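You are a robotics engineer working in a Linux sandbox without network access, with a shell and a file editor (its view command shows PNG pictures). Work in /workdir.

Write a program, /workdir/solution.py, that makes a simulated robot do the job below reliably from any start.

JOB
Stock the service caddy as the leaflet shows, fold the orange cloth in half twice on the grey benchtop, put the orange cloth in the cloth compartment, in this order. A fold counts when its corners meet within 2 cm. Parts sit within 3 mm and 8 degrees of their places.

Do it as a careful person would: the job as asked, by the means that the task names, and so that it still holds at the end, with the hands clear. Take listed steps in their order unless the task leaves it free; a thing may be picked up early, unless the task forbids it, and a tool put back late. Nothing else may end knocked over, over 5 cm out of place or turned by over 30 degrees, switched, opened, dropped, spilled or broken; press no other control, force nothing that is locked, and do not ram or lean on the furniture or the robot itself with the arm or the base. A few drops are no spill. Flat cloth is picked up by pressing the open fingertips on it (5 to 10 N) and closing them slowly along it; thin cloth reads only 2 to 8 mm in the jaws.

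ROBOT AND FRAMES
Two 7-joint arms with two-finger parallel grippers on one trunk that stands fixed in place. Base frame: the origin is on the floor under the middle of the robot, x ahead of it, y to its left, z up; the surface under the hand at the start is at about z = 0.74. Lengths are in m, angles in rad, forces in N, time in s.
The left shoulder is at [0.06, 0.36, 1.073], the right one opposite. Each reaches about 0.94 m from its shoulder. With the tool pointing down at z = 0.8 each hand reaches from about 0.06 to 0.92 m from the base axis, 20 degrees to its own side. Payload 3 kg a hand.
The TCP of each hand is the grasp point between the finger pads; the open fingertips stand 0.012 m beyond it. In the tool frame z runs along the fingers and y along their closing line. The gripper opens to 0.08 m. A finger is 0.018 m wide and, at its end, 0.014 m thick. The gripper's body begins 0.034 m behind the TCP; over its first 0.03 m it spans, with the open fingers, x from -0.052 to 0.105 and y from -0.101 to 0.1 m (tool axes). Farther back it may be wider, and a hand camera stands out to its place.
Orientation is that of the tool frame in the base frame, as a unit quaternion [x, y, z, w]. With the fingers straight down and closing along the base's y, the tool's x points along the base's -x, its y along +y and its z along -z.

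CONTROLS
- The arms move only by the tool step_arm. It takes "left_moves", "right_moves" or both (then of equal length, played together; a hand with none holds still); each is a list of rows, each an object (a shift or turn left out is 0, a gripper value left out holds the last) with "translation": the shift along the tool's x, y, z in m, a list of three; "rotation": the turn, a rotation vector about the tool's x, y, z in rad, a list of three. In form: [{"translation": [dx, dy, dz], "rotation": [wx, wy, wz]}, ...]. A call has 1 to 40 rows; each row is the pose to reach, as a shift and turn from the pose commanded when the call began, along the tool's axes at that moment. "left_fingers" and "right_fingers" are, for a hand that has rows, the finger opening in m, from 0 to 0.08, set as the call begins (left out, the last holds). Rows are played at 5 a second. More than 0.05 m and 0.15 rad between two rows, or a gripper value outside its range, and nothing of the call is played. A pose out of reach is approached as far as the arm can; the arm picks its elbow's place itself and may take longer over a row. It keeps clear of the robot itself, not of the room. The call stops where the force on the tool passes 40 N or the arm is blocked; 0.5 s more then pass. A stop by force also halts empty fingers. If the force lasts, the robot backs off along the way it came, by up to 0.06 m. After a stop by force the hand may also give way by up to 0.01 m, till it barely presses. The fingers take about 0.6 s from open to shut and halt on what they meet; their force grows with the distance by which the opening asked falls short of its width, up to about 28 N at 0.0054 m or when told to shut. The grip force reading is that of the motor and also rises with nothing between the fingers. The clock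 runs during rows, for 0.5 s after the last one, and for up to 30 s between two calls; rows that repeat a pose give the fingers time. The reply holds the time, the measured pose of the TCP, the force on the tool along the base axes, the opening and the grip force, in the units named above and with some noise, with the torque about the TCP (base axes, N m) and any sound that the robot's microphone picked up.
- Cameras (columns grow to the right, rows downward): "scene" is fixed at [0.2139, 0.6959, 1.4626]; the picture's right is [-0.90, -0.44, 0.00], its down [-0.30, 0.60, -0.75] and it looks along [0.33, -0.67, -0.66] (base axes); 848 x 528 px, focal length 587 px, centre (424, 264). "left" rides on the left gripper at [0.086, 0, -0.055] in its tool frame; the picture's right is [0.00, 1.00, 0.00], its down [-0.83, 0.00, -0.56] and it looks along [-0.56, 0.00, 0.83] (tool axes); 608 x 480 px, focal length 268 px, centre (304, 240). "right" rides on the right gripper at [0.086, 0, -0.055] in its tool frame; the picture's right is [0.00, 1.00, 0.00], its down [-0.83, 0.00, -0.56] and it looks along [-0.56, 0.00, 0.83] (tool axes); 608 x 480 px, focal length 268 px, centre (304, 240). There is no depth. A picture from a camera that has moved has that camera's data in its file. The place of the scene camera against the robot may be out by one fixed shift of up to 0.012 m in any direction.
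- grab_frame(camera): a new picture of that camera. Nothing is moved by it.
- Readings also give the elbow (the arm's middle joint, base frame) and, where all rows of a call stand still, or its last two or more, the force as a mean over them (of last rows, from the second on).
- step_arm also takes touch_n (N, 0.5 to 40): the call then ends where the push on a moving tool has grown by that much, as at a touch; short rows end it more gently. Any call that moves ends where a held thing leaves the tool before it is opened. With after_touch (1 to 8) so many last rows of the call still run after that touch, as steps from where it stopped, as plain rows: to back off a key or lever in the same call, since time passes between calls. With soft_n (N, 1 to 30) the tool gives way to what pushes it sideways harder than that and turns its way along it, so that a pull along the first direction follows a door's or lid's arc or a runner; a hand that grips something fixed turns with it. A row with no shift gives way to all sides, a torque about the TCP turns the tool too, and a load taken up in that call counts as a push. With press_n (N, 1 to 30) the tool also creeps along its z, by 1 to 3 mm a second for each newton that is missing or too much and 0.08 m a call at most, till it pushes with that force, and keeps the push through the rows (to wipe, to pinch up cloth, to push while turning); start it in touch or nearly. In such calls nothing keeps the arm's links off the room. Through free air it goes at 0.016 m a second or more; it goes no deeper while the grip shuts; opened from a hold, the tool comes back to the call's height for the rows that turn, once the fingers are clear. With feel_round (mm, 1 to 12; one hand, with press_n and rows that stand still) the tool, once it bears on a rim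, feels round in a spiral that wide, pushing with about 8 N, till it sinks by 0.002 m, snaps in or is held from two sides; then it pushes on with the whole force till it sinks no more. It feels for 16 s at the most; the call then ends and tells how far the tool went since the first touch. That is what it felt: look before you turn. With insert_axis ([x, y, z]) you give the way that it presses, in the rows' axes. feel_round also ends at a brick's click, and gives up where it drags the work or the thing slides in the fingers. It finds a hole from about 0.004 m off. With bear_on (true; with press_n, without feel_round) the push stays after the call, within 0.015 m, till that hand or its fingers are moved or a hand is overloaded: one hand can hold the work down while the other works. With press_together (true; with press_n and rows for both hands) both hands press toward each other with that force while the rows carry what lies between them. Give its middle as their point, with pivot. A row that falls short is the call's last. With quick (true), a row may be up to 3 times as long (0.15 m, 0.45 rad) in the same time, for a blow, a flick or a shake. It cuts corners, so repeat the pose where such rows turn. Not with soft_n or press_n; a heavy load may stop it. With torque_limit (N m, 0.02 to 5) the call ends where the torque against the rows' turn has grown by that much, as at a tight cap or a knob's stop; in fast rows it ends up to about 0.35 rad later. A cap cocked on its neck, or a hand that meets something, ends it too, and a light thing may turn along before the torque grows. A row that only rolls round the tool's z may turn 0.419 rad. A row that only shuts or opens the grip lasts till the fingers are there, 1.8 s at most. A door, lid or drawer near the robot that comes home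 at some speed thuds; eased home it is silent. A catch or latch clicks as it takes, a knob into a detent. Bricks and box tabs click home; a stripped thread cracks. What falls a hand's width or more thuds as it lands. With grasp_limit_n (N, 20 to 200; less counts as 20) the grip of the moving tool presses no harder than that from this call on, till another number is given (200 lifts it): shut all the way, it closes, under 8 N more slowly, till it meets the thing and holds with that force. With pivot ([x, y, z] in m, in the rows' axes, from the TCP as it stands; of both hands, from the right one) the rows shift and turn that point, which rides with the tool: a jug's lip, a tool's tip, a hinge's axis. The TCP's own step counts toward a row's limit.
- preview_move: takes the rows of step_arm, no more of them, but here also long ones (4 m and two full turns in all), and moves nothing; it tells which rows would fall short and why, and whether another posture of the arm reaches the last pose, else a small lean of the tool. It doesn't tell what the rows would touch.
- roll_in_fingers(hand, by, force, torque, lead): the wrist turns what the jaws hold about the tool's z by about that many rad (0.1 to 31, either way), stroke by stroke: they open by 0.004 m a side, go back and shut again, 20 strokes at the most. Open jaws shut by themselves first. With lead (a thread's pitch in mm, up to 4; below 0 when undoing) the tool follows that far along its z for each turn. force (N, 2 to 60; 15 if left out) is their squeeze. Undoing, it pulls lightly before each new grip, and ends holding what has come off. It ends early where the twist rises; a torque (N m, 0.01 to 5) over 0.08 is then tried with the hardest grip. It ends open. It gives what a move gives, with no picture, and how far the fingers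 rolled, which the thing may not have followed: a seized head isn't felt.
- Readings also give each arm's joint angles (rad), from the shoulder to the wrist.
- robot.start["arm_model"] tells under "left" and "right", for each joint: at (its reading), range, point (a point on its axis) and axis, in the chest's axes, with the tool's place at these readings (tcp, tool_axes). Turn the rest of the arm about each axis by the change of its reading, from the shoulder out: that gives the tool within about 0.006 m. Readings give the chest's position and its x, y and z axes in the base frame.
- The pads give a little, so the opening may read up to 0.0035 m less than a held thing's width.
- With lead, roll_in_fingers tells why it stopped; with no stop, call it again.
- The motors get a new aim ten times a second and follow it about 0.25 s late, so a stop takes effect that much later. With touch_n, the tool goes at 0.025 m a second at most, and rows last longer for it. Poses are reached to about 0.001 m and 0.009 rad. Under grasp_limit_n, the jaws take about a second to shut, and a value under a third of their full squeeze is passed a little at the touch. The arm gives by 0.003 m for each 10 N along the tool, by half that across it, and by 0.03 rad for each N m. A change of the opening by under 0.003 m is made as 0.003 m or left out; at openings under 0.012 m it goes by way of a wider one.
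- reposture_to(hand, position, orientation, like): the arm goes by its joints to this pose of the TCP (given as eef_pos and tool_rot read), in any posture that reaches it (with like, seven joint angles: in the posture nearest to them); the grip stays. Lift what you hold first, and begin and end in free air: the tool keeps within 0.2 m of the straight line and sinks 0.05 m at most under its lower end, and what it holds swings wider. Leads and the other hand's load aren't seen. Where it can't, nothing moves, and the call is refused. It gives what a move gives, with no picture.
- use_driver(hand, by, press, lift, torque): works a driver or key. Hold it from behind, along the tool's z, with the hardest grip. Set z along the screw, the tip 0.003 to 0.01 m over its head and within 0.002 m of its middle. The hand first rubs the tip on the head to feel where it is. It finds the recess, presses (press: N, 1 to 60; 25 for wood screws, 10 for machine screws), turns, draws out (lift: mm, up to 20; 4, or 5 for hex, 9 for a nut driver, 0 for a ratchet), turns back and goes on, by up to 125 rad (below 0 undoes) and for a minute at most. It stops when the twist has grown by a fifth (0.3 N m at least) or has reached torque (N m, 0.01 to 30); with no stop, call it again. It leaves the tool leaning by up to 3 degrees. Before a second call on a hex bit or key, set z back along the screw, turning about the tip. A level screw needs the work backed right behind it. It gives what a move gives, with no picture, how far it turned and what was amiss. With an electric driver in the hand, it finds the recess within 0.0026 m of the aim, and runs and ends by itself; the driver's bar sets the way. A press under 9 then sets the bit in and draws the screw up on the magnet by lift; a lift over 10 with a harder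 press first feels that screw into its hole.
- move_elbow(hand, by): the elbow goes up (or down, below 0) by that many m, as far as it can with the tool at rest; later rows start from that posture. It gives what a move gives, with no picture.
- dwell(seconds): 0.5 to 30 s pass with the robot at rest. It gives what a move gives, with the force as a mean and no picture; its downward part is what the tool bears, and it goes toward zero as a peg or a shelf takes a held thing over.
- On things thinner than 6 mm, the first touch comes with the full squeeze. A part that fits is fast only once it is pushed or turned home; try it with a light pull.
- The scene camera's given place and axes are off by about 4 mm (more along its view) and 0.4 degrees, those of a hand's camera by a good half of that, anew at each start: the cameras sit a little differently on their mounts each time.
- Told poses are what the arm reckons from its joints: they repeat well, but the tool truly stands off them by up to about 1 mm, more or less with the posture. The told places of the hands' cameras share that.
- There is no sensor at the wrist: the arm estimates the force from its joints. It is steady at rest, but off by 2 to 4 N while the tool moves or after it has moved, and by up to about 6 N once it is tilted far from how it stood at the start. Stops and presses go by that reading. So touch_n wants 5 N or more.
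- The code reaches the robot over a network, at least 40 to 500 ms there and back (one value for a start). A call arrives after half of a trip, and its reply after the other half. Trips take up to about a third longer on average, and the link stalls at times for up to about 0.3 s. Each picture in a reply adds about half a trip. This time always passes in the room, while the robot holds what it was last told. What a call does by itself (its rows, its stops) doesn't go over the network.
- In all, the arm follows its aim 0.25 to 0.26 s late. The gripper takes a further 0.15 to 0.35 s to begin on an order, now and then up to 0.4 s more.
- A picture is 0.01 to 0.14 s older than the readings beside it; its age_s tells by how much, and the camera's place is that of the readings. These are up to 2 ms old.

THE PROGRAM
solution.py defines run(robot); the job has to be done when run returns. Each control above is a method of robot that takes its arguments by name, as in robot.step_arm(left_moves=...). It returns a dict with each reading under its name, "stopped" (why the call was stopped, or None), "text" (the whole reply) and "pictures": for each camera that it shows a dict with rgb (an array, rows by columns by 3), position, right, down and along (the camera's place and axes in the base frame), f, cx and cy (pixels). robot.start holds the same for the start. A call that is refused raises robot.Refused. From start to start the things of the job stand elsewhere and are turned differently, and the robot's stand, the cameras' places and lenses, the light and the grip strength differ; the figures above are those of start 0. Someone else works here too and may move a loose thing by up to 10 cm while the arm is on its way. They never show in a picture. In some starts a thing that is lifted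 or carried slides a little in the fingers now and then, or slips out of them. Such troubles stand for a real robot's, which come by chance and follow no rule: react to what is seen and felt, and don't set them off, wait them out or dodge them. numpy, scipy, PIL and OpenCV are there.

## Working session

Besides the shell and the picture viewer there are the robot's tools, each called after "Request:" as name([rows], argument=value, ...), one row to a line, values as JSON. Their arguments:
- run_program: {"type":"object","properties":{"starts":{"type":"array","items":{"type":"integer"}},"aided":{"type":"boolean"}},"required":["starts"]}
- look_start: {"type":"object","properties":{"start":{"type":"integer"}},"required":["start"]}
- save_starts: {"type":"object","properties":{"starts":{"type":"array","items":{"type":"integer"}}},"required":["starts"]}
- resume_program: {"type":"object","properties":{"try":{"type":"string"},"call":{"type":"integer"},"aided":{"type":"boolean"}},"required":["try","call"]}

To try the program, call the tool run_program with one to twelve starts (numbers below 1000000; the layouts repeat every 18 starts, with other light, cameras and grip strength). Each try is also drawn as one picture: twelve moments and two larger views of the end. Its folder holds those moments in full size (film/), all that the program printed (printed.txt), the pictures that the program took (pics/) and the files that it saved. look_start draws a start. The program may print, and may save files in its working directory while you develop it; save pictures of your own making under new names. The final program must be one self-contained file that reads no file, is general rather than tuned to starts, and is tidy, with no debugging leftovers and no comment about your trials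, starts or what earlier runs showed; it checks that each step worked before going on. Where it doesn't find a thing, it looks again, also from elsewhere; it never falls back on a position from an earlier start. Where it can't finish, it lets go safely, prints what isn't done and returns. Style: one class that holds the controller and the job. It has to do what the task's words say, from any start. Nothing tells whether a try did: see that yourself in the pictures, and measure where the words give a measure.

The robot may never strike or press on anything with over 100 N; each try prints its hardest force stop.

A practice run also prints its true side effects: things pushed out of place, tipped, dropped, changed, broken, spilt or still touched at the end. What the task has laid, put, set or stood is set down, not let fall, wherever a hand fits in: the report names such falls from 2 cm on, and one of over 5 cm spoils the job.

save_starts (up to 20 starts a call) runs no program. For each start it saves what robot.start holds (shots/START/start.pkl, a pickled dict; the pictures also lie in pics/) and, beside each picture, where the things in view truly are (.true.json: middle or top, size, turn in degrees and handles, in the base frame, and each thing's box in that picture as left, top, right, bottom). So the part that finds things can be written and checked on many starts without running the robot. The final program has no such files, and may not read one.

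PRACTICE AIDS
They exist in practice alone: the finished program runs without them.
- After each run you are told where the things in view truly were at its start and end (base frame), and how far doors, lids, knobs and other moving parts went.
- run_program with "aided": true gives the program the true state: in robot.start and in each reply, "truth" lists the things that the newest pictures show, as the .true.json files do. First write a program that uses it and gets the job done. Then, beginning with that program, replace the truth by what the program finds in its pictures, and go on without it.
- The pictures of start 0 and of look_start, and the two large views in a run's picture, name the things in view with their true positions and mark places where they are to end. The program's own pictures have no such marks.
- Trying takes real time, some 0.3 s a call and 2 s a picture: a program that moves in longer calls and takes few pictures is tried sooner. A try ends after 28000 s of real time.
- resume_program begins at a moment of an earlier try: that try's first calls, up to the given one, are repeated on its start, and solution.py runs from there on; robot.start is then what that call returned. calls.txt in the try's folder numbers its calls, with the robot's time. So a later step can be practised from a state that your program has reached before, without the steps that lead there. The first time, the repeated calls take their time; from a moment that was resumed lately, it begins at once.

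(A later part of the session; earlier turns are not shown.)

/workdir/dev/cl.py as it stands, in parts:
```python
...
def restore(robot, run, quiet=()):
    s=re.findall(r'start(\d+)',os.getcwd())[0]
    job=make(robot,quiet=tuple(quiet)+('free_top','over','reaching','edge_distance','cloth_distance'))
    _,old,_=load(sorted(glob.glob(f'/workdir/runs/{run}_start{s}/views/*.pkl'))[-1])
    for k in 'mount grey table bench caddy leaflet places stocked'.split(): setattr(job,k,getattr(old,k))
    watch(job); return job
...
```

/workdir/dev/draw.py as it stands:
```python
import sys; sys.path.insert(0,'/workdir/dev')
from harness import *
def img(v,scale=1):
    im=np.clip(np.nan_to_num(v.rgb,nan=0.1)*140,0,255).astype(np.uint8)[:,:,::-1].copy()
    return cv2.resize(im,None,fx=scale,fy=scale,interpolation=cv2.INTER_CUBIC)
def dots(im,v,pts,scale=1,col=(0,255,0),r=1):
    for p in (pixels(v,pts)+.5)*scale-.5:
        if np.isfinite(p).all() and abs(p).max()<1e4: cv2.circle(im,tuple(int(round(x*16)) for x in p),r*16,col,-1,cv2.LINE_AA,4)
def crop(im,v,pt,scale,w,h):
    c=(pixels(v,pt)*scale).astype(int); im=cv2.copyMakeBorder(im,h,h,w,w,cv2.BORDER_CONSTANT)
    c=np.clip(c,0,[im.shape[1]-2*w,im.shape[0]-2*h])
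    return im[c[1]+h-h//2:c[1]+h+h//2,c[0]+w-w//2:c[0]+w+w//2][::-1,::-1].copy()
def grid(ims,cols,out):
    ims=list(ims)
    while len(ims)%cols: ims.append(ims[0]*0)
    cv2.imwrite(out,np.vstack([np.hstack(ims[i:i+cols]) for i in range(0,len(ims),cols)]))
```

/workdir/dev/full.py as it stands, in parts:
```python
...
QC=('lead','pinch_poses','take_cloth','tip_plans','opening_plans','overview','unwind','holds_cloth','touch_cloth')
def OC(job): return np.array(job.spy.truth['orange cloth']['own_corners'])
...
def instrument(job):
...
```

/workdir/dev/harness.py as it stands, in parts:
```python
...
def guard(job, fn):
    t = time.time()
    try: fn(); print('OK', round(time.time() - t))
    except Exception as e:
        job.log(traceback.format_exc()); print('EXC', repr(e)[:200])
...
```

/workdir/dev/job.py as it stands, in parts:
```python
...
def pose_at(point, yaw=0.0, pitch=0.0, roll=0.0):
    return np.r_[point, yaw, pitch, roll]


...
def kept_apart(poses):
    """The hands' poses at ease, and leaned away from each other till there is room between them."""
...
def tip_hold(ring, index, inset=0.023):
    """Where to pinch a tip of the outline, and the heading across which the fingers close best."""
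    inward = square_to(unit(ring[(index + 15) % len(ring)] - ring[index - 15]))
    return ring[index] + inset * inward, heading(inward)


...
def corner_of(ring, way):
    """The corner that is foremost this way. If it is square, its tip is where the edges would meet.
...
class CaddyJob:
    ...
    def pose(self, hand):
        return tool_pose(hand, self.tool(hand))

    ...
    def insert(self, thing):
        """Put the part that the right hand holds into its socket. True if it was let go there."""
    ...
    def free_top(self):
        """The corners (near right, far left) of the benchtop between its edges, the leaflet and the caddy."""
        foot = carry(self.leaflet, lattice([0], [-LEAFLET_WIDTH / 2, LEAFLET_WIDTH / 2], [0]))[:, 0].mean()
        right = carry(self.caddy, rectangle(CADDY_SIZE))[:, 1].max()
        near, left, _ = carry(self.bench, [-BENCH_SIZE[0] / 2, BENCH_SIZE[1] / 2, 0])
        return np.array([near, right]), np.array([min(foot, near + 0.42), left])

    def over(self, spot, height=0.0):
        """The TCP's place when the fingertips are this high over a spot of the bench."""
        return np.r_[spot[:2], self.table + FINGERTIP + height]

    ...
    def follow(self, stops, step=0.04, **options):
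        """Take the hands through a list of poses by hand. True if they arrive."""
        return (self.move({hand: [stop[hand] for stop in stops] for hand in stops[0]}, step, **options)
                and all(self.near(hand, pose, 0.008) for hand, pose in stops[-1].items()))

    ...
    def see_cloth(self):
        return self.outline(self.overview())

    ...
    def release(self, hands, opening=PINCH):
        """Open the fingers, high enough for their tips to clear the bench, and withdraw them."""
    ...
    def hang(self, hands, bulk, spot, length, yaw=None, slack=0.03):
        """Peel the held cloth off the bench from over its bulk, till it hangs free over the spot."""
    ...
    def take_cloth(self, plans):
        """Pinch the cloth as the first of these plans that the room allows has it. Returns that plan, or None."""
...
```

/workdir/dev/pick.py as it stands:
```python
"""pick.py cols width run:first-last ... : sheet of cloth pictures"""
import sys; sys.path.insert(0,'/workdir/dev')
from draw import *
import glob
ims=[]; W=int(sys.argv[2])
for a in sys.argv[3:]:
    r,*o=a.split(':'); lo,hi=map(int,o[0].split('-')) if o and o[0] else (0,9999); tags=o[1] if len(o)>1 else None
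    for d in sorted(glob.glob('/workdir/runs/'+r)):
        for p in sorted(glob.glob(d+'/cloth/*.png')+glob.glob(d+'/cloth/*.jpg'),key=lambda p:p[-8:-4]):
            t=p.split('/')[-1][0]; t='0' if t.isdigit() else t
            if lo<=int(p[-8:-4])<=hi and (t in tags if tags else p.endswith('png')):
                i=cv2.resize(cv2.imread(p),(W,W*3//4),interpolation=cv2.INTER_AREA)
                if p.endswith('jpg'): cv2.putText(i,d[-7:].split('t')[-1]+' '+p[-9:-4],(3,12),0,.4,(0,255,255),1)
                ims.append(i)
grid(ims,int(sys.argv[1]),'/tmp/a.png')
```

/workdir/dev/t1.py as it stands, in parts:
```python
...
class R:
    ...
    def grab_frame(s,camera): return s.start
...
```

View /tmp/a.png

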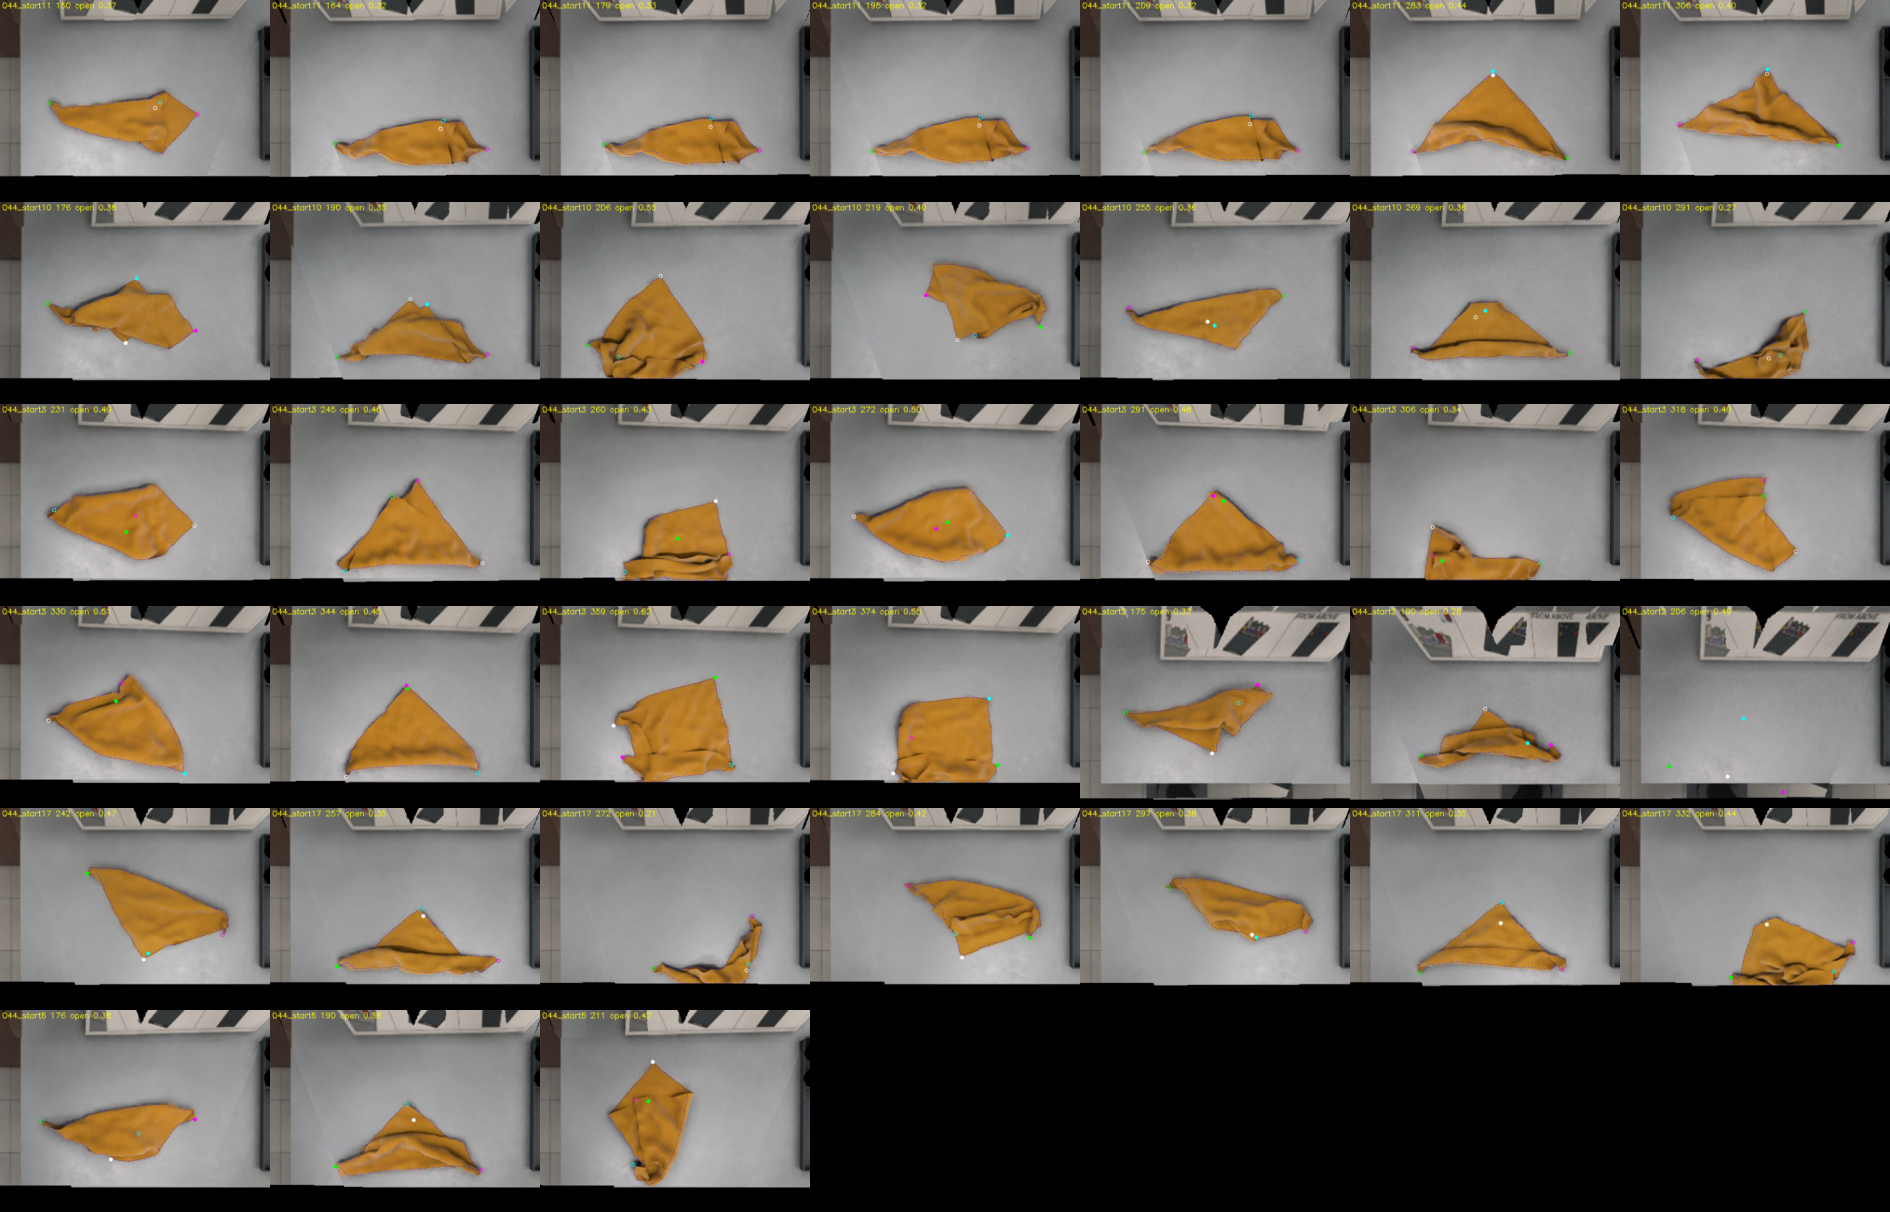

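```bash
cd /workdir
cat > dev/x5.py <<'E'
from full import *
def spic(job,p=None,r=130):
    s=job.robot.grab_frame(camera='scene')['pictures']['scene']; d=np.array(job.spy.truth['orange cloth']['centre'] if p is None else p)-s['position']
    u,v=[int(s['f']*(d@s[k])/(d@s['along'])+s[c]) for k,c in (('right','cx'),('down','cy'))]
    im=np.pad(s['rgb'],((300,300),(300,300),(0,0)))[300+v-r:300+v+r,300+u-r*4//3:300+u+r*4//3,::-1]
    cv2.imwrite(f'cloth/s{job.spy.n:04d}.jpg',cv2.resize(im,(400,300),interpolation=cv2.INTER_CUBIC))
def pair(job,x,y,apart,h,yaws):
    return kept_apart({k:pose_at(job.over((x,y+SIDE[k]*apart/2),h),yaws[k]) for k in HANDS})
def t1(job):
    ring=job.see_cloth(); bulk=ring.mean(0); low,high=job.free_top()
    a,b=corner_of(ring,(-1,.7)),corner_of(ring,(-1,-.7))
    job.take_cloth([Bag(kind='hem',holds=[tip_hold(ring,a.index),tip_hold(ring,b.index)])])
    job.hang(HANDS,bulk,np.array([low[0]+.15,0]),.32); spic(job)
    yaws={k:job.pose(k)[3] for k in HANDS}; sep=lambda:job.pose('left')[1]-job.pose('right')[1]
    job.follow([pair(job,low[0]+.15,0,.36,.32,yaws)],.005,touch_n=7); job.log('# taut',sep(),job.reading['left_force'],job.reading['right_force'],job.reading['stopped'],OC(job).tolist()); spic(job)
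    d=sep()-.01; job.follow([pair(job,low[0]+.15,0,d,.32,yaws)]*3); job.log('# eased',job.reading['left_force'],job.reading['right_force'],OC(job).tolist())
    for pts in (((-.03,.32),(-.03,.13),(-.03,.13)),((.1,.12),),((.22,.12),),((.27,.08),(.3,.03),(.305,.008))):
        ok=job.follow([pair(job,low[0]+x,0,d,h,yaws) for x,h in pts],.025); job.log('#',ok,job.pose('left'),job.pose('right'),OC(job).tolist()); spic(job)
    job.release(HANDS); job.see_cloth()
E
cat > solution.py <<'E'
import sys
sys.path.insert(0, '/workdir/dev')
from x5 import *
def run(robot):
    job=restore(robot,'015',QC); instrument(job)
    guard(job,lambda:t1(job))
E
for s in 0 1; do grep -v "  \. " runs/044_start$s/log.txt | sed -n '8,26p' | cut -c1-210; echo; done
```

```text
  19   30.3 calibrate right (view, view, view, view) True -> 0.9956 [-0.7037 -1.4441  5.3732] [-1.5284 -1.0207 -1.1538] caddy [[ 0.5551 -0.3543  0.7401] yaw 0.2 tilt 0.0] 
  24   42.8 find_caddy [[ 0.5551 -0.3543  0.7401] yaw 0.2 tilt 0.0] 0.0240 0 -> ([[ 0.5548 -0.3571  0.7356] yaw -0.2 tilt 0.0], 1.0000)  
  24   42.8 find_caddy [[ 0.5551 -0.3543  0.7401] yaw 0.2 tilt 0.0] 0.0240 0 -> ([[ 0.555  -0.3574  0.7354] yaw -0.2 tilt 0.0], 0.9883)  
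  24   42.8 calibrate left (view, view) False -> 0.9941 [ 0.9808  2.6943 -5.1444] [ 0.1231  3.771  -2.8325] caddy [[ 0.5551 -0.3543  0.7401] yaw 0.2 tilt 0.0] 
  24   42.8 survey -> None  cpu 3.9
  24   42.8 >> scan
  30   52.7 scan -> None {'black': '2', 'green': '2', 'brown': '2', 'yellow': '2', 'purple': '3', 'blue': '2', 'red': '2'} cpu 2.4
  30   52.7 >> stock white
  30   52.7 >> scan
  36   64.7 scan -> None {'black': '3', 'green': '2', 'brown': '2', 'yellow': '2', 'purple': '3', 'blue': '2', 'red': '2'} cpu 2.3
  36   64.7 search white 0 -> None  cpu 2.3
  36   64.7 >> scan
  51   92.2 scan -> None {'black': '2', 'green': '2', 'brown': '2', 'yellow': '1', 'purple': '2', 'blue': '2', 'red': '2'} cpu 46.6
  51   92.2 search white 1 -> None  cpu 46.6
  54  125.9 see_cloth -> arr(264, 2)  
  54  125.9 TRUE [[0.652, -0.069, 0.741], [0.584, -0.129, 0.74], [0.512, -0.116, 0.777], [0.596, -0.027, 0.746]] 0.22 0.796
  54  125.9 PLAN {kind=tip holds=(([0.5279, -0.1523], 0.7515)) hands=(right)}
  59  142.0 pinch {right:[0.5279, -0.1523, 0.7521, 0.7515, -0.0, 0.0]} -> True OC [[0.654, -0.063, 0.741], [0.585, -0.129, 0.74], [0.529, -0.129, 0.744], [0.594, -0.026, 0.746]] 
  60  148.4 hang (right) [0.5701, -0.0911] [0.5701, -0.0911] 0.3950 0.6000 -> True OC [[0.563, -0.051, 0.886], [0.586, -0.098, 0.923], [0.583, -0.073, 1.12], [0.581, -0.024, 0.977]] 

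  19   25.8 calibrate right (view, view, view, view) True -> 0.9910 [-1.0455  2.6999  3.403 ] [ 0.9385 -1.6212 -0.9957] caddy [[ 0.6057 -0.3527  0.7406] yaw -0.2 tilt 0.0] 
  24   37.2 find_caddy [[ 0.6057 -0.3527  0.7406] yaw -0.2 tilt 0.0] 0.0240 0 -> ([[ 0.6027 -0.3487  0.7406] yaw -0.2 tilt 0.0], 1.0000)  
  24   37.2 find_caddy [[ 0.6057 -0.3527  0.7406] yaw -0.2 tilt 0.0] 0.0240 0 -> ([[ 0.6028 -0.3488  0.74  ] yaw -0.2 tilt 0.0], 1.0000)  
  24   37.2 calibrate left (view, view) False -> 1.0000 [0.5932 3.334  3.8209] [ 2.7275  0.9142 -0.0461] caddy [[ 0.6057 -0.3527  0.7406] yaw -0.2 tilt 0.0] 
  24   37.2 survey -> None  cpu 4.1
  24   37.2 >> scan
  30   45.9 scan -> None {'white': '3', 'black': '3', 'green': '3', 'brown': '3', 'yellow': '3', 'purple': '3', 'blue': '3', 'red': '3'} cpu 2.1
  30   45.9 >> stock white
  30   45.9 >> pick white
  30   45.9 choose_grasp white -> {hand=left pose=[0.462, 0.3297, 0.7906, -0.0451, -0.0, 0.0] opening=0.0440 width=0.0280 cost=1.5000 slant=0 inserts=False}  
  32   52.0 measure white -> True [[0.46   0.3302 0.7406] yaw 0.0 tilt 0.0] ERR [1.  0.2 0.6]  
  36   59.9 draw_in left -> None  
  36   59.9 pick white -> {hand=left pose=[0.46, 0.3302, 0.7906, -0.0451, -0.0, 0.0] opening=0.0440 width=0.0280 cost=1.5000 slant=0 inserts=False}  
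  36   59.9 >> set_aside left
  36   59.9 free_spot left -> ([0.5135, 0.1521, 0.7406], -0.2579, True)  
  38   61.8 measure_held left -> 0.9607 inhand [-0.0004  0.0003  0.0504] lean 0.004 ERR [ 1.7 -0.3  0.5] ttilt 0 
  42   67.5 set_aside left -> None  
  42   67.5 >> pick white
  42   67.5 choose_grasp white -> {hand=right pose=[0.5143, 0.1517, 0.7901, 0.5068, -0.0, 0.0] opening=0.0440 width=0.0280 cost=0.0000 slant=0 inserts=True}  
```

Request:
resume_program(try="015_start5", call=204, aided=true)

```text
start 5: the program ran to its end; ended at 467 s after 29 calls; force stops 0; side effects: none; picture: runs/045_start5/film.png
truly, at the start (base frame, m): white cleaner bottle middle [0.373, 0.054, 0.776], turned 152.0 degrees; black battery pack middle [0.698, 0.254, 0.769], turned 89.0 degrees; green screw tube middle [0.532, 0.179, 0.769], turned 71.0 degrees; brown oil bottle middle [0.423, 0.228, 0.77], turned -49.0 degrees; yellow grease pot middle [0.301, 0.086, 0.76], turned -54.0 degrees; purple fuse box middle [0.304, 0.007, 0.76], turned -100.0 degrees; blue servo tester middle [0.498, 0.258, 0.767], turned 123.0 degrees; red horn box middle [0.452, 0.111, 0.761], turned -155.0 degrees; orange cloth middle [0.389, -0.144, 0.761], its own corners [[0.489, -0.13, 0.741], [0.423, -0.193, 0.741], [0.333, -0.155, 0.743], [0.438, -0.104, 0.76]], 21% lying open; grey benchtop top [0.543, -0.125, 0.74], turned -90.0 degrees; cloth compartment top [0.396, -0.403, 0.744], turned -90.0 degrees; service caddy leaflet middle [0.698, 0.0, 0.873], turned -88.0 degrees; service caddy middle [0.455, -0.403, 0.752], turned -90.0 degrees
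truly, at the end (base frame, m): white cleaner bottle middle [0.583, -0.333, 0.78], turned -149.0 degrees; black battery pack middle [0.583, -0.379, 0.773], turned 90.0 degrees; green screw tube middle [0.583, -0.427, 0.773], turned 132.0 degrees; brown oil bottle middle [0.583, -0.474, 0.774], turned 6.0 degrees; yellow grease pot middle [0.521, -0.333, 0.764], turned -46.0 degrees; purple fuse box middle [0.521, -0.379, 0.764], turned -90.0 degrees; blue servo tester middle [0.522, -0.427, 0.771], turned 90.0 degrees; red horn box middle [0.521, -0.474, 0.765], turned -90.0 degrees; orange cloth middle [0.442, 0.034, 0.742], its own corners [[0.303, 0.189, 0.741], [0.543, 0.109, 0.744], [0.571, -0.11, 0.741], [0.297, -0.102, 0.741]], 91% lying open; grey benchtop top [0.543, -0.125, 0.74], turned -90.0 degrees; cloth compartment top [0.396, -0.403, 0.744], turned -90.0 degrees; service caddy leaflet middle [0.709, 0.001, 0.873], turned -87.0 degrees; service caddy middle [0.455, -0.403, 0.752], turned -90.0 degrees
OK 86
```

```bash
cd /workdir; grep " # \|SHORT\|STOP\|out of reach" runs/045_start5/log.txt | cut -c1-330; python dev/pick.py 4 400 045_start5:0-999:s0
```

```text
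  13  442.7   . 19r l[0.3978, 0.1094, 1.0714] w0.0018 F[1.0, -2.8, -0.9] r[0.3974, -0.1072, 1.0717] w0.0018 F[2.1, 2.9, 0.9] {'touch_n': 7} STOP changed by as much as was asked; the command 
  13  442.7 # taut 0.21660000000000001 [1.0, -2.8, -0.9] [2.1, 2.9, 0.9] stopped in row 7 (right hand): the force on the tool changed by as much as was asked; the commanded pose now lies on the row's line, as far along as the tool got [[0.342, 0.175, 0.818], [0.406, 0.113, 1.008], [0.396, -0.112, 1.059], [0.414, -0.084, 0.808]]
  15  444.1 # eased [-0.2, 0.1, -0.5] [1.4, 0.2, -1.6] [[0.348, 0.182, 0.82], [0.398, 0.101, 1.007], [0.399, -0.109, 1.06], [0.403, -0.083, 0.798]]
  16  448.2 # True [ 0.2181  0.1031  0.8828 -0.8014 -0.1526  0.0267] [ 0.2187 -0.1039  0.8819  1.1974 -0.1475  0.0255] [[0.163, 0.182, 0.634], [0.216, 0.104, 0.819], [0.216, -0.11, 0.87], [0.218, -0.08, 0.61]]
  18  450.3 # True [ 0.3491  0.1029  0.8726 -0.8056 -0.0018 -0.0008] [ 0.3491 -0.1034  0.8725  1.191  -0.0028 -0.0005] [[0.237, 0.191, 0.648], [0.351, 0.1, 0.807], [0.348, -0.108, 0.86], [0.242, -0.096, 0.639]]
  20  452.4 # True [ 0.4694  0.1038  0.873  -0.8056 -0.0026  0.0011] [ 0.4694 -0.1038  0.8717  1.191  -0.0028 -0.0005] [[0.279, 0.185, 0.741], [0.477, 0.103, 0.807], [0.468, -0.109, 0.859], [0.288, -0.103, 0.741]]
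  22  454.6 # True [ 0.5547  0.1032  0.7619 -0.8056  0.0081  0.0013] [ 0.5535 -0.1015  0.7602  1.201   0.005   0.0038] [[0.303, 0.189, 0.741], [0.544, 0.108, 0.741], [0.552, -0.106, 0.747], [0.297, -0.102, 0.741]]
```

View /tmp/a.png

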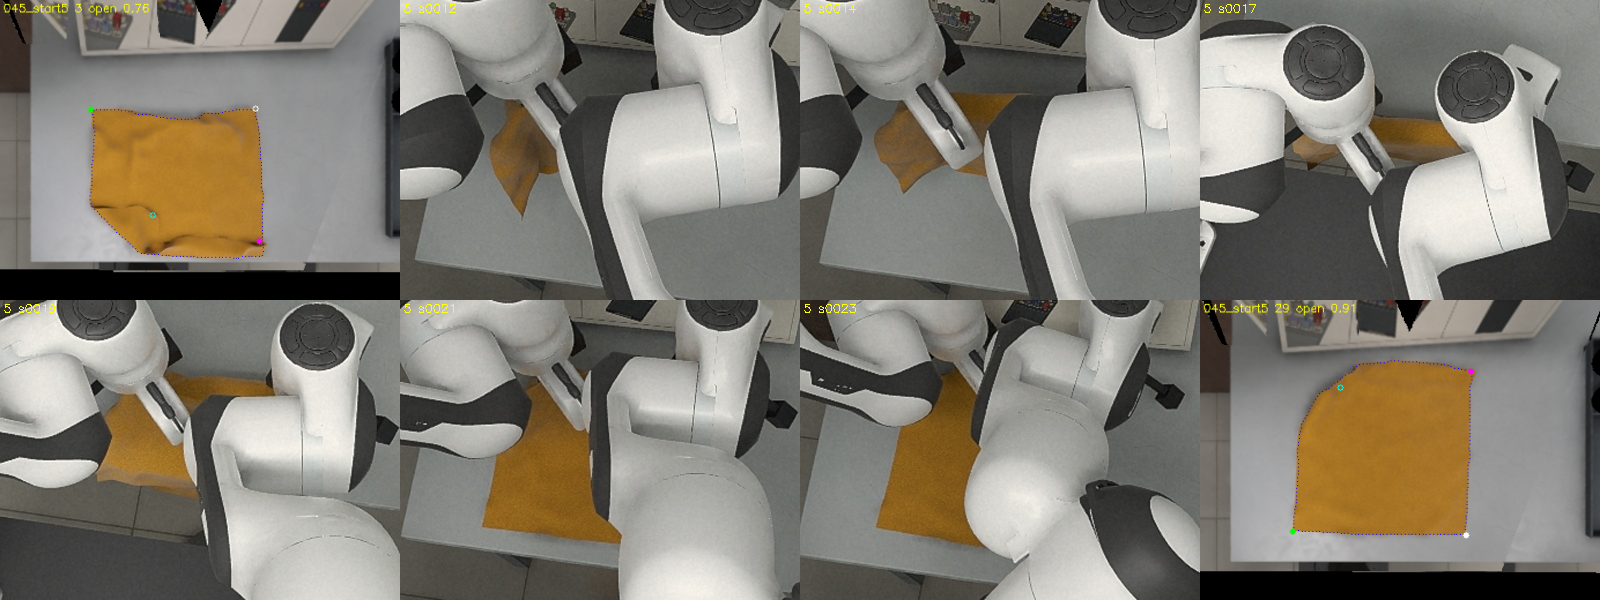

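```bash
cd /workdir; wc -l src/*.py dev/*.py; cat solution.py; cat src/a_head.py
```

```text
    98 src/a_head.py
   238 src/b_geom.py
   367 src/c_see.py
   265 src/d_ctrl.py
   469 src/e_parts.py
   438 src/f_cloth.py
    12 src/z_run.py
    46 dev/base.py
    42 dev/c1.py
    39 dev/cl.py
    27 dev/cs.py
    14 dev/dm.py
    16 dev/draw.py
    35 dev/ev.py
    63 dev/full.py
    18 dev/g1.py
    64 dev/g2.py
    16 dev/g3.py
    88 dev/harness.py
    16 dev/held.py
    16 dev/hg.py
     8 dev/hs.py
  1887 dev/job.py
    13 dev/mont.py
    15 dev/pick.py
    18 dev/seat.py
    15 dev/show.py
    13 dev/stops.py
    30 dev/sum.py
    12 dev/t1.py
    36 dev/t2.py
    34 dev/t3.py
    14 dev/t4.py
     8 dev/t5.py
    31 dev/t6.py
    23 dev/t7.py
    31 dev/x1.py
    32 dev/x2.py
    69 dev/x3.py
   140 dev/x4.py
    19 dev/x5.py
  4835 total
import sys
sys.path.insert(0, '/workdir/dev')
from x5 import *
def run(robot):
    job=restore(robot,'015',QC); instrument(job)
    guard(job,lambda:t1(job))
"""Stock the service caddy, fold the orange cloth twice and lay it into the cloth compartment.

A tool pose is (x, y, z, yaw, pitch, roll) in the base frame. With all angles 0 the fingers
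point down and close along y, and the hand camera is on the robot's side. A positive pitch
leans the fingertips away from the camera. The place of a thing is a 4 x 4 matrix.
"""
import itertools
import math
from types import SimpleNamespace as Bag

import cv2
import numpy as np
from scipy.ndimage import gaussian_filter1d, minimum_filter1d
from scipy.optimize import least_squares
from scipy.spatial.distance import cdist
from scipy.spatial.transform import Rotation

HANDS = ("left", "right")
OTHER = {"left": "right", "right": "left"}
SIDE = {"left": 1.0, "right": -1.0}
SHOULDER = {"left": np.array([0.06, 0.36, 1.073]), "right": np.array([0.06, -0.36, 1.073])}
UP = np.array([0.0, 0.0, 1.0])
FINGERTIP = 0.012
ELBOW_ROOM = 0.03  # the least gap between the two arms
RIGHTING = 0.44  # the pitch at which a fallen part is taken, so that a quarter turn stands it up

BENCH_HEIGHT = 0.74
BENCH_SIZE = (0.58, 0.835)
WALL = 0.303  # from the middle of the bench
LEAFLET_WIDTH, LEAFLET_DEPTH = 0.42, 0.193
LEAFLET_FOOT, LEAFLET_TOP = (0.0, 0.003), (0.153, 0.265)  # (depth, height) of the sheet's edges
CADDY_SIZE = (0.316, 0.2, 0.024)
CADDY_FLOOR, SOCKET_RIM, SOCKET_WALL = 0.004, 0.0205, 0.0036
COMPARTMENT_MIDDLE, COMPARTMENT_SIZE = (-0.059, 0.0), 0.19
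CLOTH_SIDE = 0.283
HEM_INSET = 0.014  # how far from its edges the cloth is pinched
PINCH = 0.04  # the opening with which the fingertips are set on it
CLOTH_PRESS = 6.5
JUT = 0.023  # how far the folded cloth's left end is to stand over the bench's edge, to be clamped there
CLAMP_GAP = 0.004  # between the bench's edge and the fingertips that clamp it
TUNE = Bag(side=0.03, flap=0.014, lack=0.009, tol=0.02, share=0.4)
# The fingertips' courses as (distance, height) or (distance, height, roll).
DRAW_OUT = ((0.055, 0.36), (0.13, 0.32), (0.3, 0.17), (0.43, 0.03), (0.46, 0.006))  # from where a tip hangs
HALF_LAY = ((0.09, 0.245), (0.16, 0.2), (0.235, 0.15))  # from where a hem hangs
FOLD_BACK = ((0.16, 0.12), (0.13, 0.11), (0.09, 0.095), (0.05, 0.065), (0.025, 0.035), (0.012, 0.016),
             (0.007, 0.005), (0.007, 0.005))  # before the hem that trails
TURN_OVER = ((0.11, 0.105, 0), (0.06, 0.065, 0.1), (0.03, 0.04, 0.2), (0.012, 0.022, 0.3),
             (0.012, 0.022, 0.3))  # before the place of the clamped end
PEEL = ((0, 0.015), (0.02, 0.05), (0.06, 0.1), (0.09, 0.135), (0.1, 0.16), (0.1, 0.16))  # from the square's fold
STOW = ((0.24, 0.1, 0.1), (0.15, 0.07, 0.2), (0.03, 0.055, 0.3), (-0.03, 0.04, 0.3), (-0.052, 0.02, 0.3),
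        (-0.05, 0.014, 0.22))  # before the middle of the compartment

LID = 0.010  # tubes and pots have a darker lid; boxes have their label in the upper half
LABEL_FREE = 0.55  # the share of a part's picture that its label leaves to its colour at the least
# Hue (degrees), its tolerance and the least saturation, with the benchtop taken as grey.
COLOURS = {
    "red": (2, 9, 0.40), "brown": (20, 8, 0.28), "orange": (35, 12, 0.42), "yellow": (46.5, 6, 0.45),
    "green": (138, 30, 0.22), "blue": (220, 18, 0.35), "purple": (265, 18, 0.26),
}


def solid(colour, size, bottom, top, bevel=0.0007):
    """An upright prism with blunt edges: a cylinder for one size (diameter), a box for two."""
    def ring(inset):
        if len(size) == 1:
            turn = np.linspace(0, 2 * math.pi, 24, endpoint=False)
            return np.c_[np.cos(turn), np.sin(turn)] * (size[0] / 2 - inset)
        return np.array([[1, 1], [-1, 1], [-1, -1], [1, -1]]) * (np.array(size) / 2 - inset - bevel / 2)

    levels = ((bevel, bottom), (0, bottom + bevel), (0, top - bevel), (bevel, top))
    points = np.vstack([np.c_[ring(inset), np.full(len(ring(0)), z)] for inset, z in levels])
    return Bag(colour=colour, round=len(size) == 1, size=np.resize(size, 2), ring=ring(0),
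               bottom=bottom, top=top, points=points)


def part(name, socket, hold, *solids):
    """A part, its socket's place in the caddy and the height at which it is held."""
    body, key = solids[0], next(s for s in solids if s.colour != "white")
    return Bag(name=name, socket=socket, hold=hold, solids=solids, body=body, key=key, round=body.round,
               bottle=body.round and len(solids) > 1, size=body.size,
               height=solids[-1].top, points=np.vstack([s.points for s in solids]))


# The leaflet's steps, in their order.
PARTS = (
    part("white cleaner bottle", (0.128, 0.0702), 0.050,
         solid("white", [0.028], 0, 0.0613), solid("red", [0.0156], 0.0613, 0.072)),
    part("black battery pack", (0.128, 0.0234), 0.048,
         solid("black", [0.016, 0.030], 0, 0.056), solid("white", [0.007, 0.011], 0.056, 0.0593)),
    part("green screw tube", (0.128, -0.0234), 0.046, solid("green", [0.0218], 0, 0.058)),
    part("brown oil bottle", (0.128, -0.0702), 0.043,
         solid("brown", [0.025], 0, 0.0495), solid("white", [0.0124], 0.0495, 0.060)),
    part("yellow grease pot", (0.066, 0.0702), 0.036, solid("yellow", [0.0309], 0, 0.040)),
    part("purple fuse box", (0.066, 0.0234), 0.037, solid("purple", [0.018, 0.024], 0, 0.040)),
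    part("blue servo tester", (0.066, -0.0234), 0.041,
         solid("blue", [0.017, 0.032], 0, 0.046), solid("black", [0.0097], 0.046, 0.0544)),
    part("red horn box", (0.066, -0.0702), 0.037, solid("red", [0.024, 0.028], 0, 0.042)),
)
```

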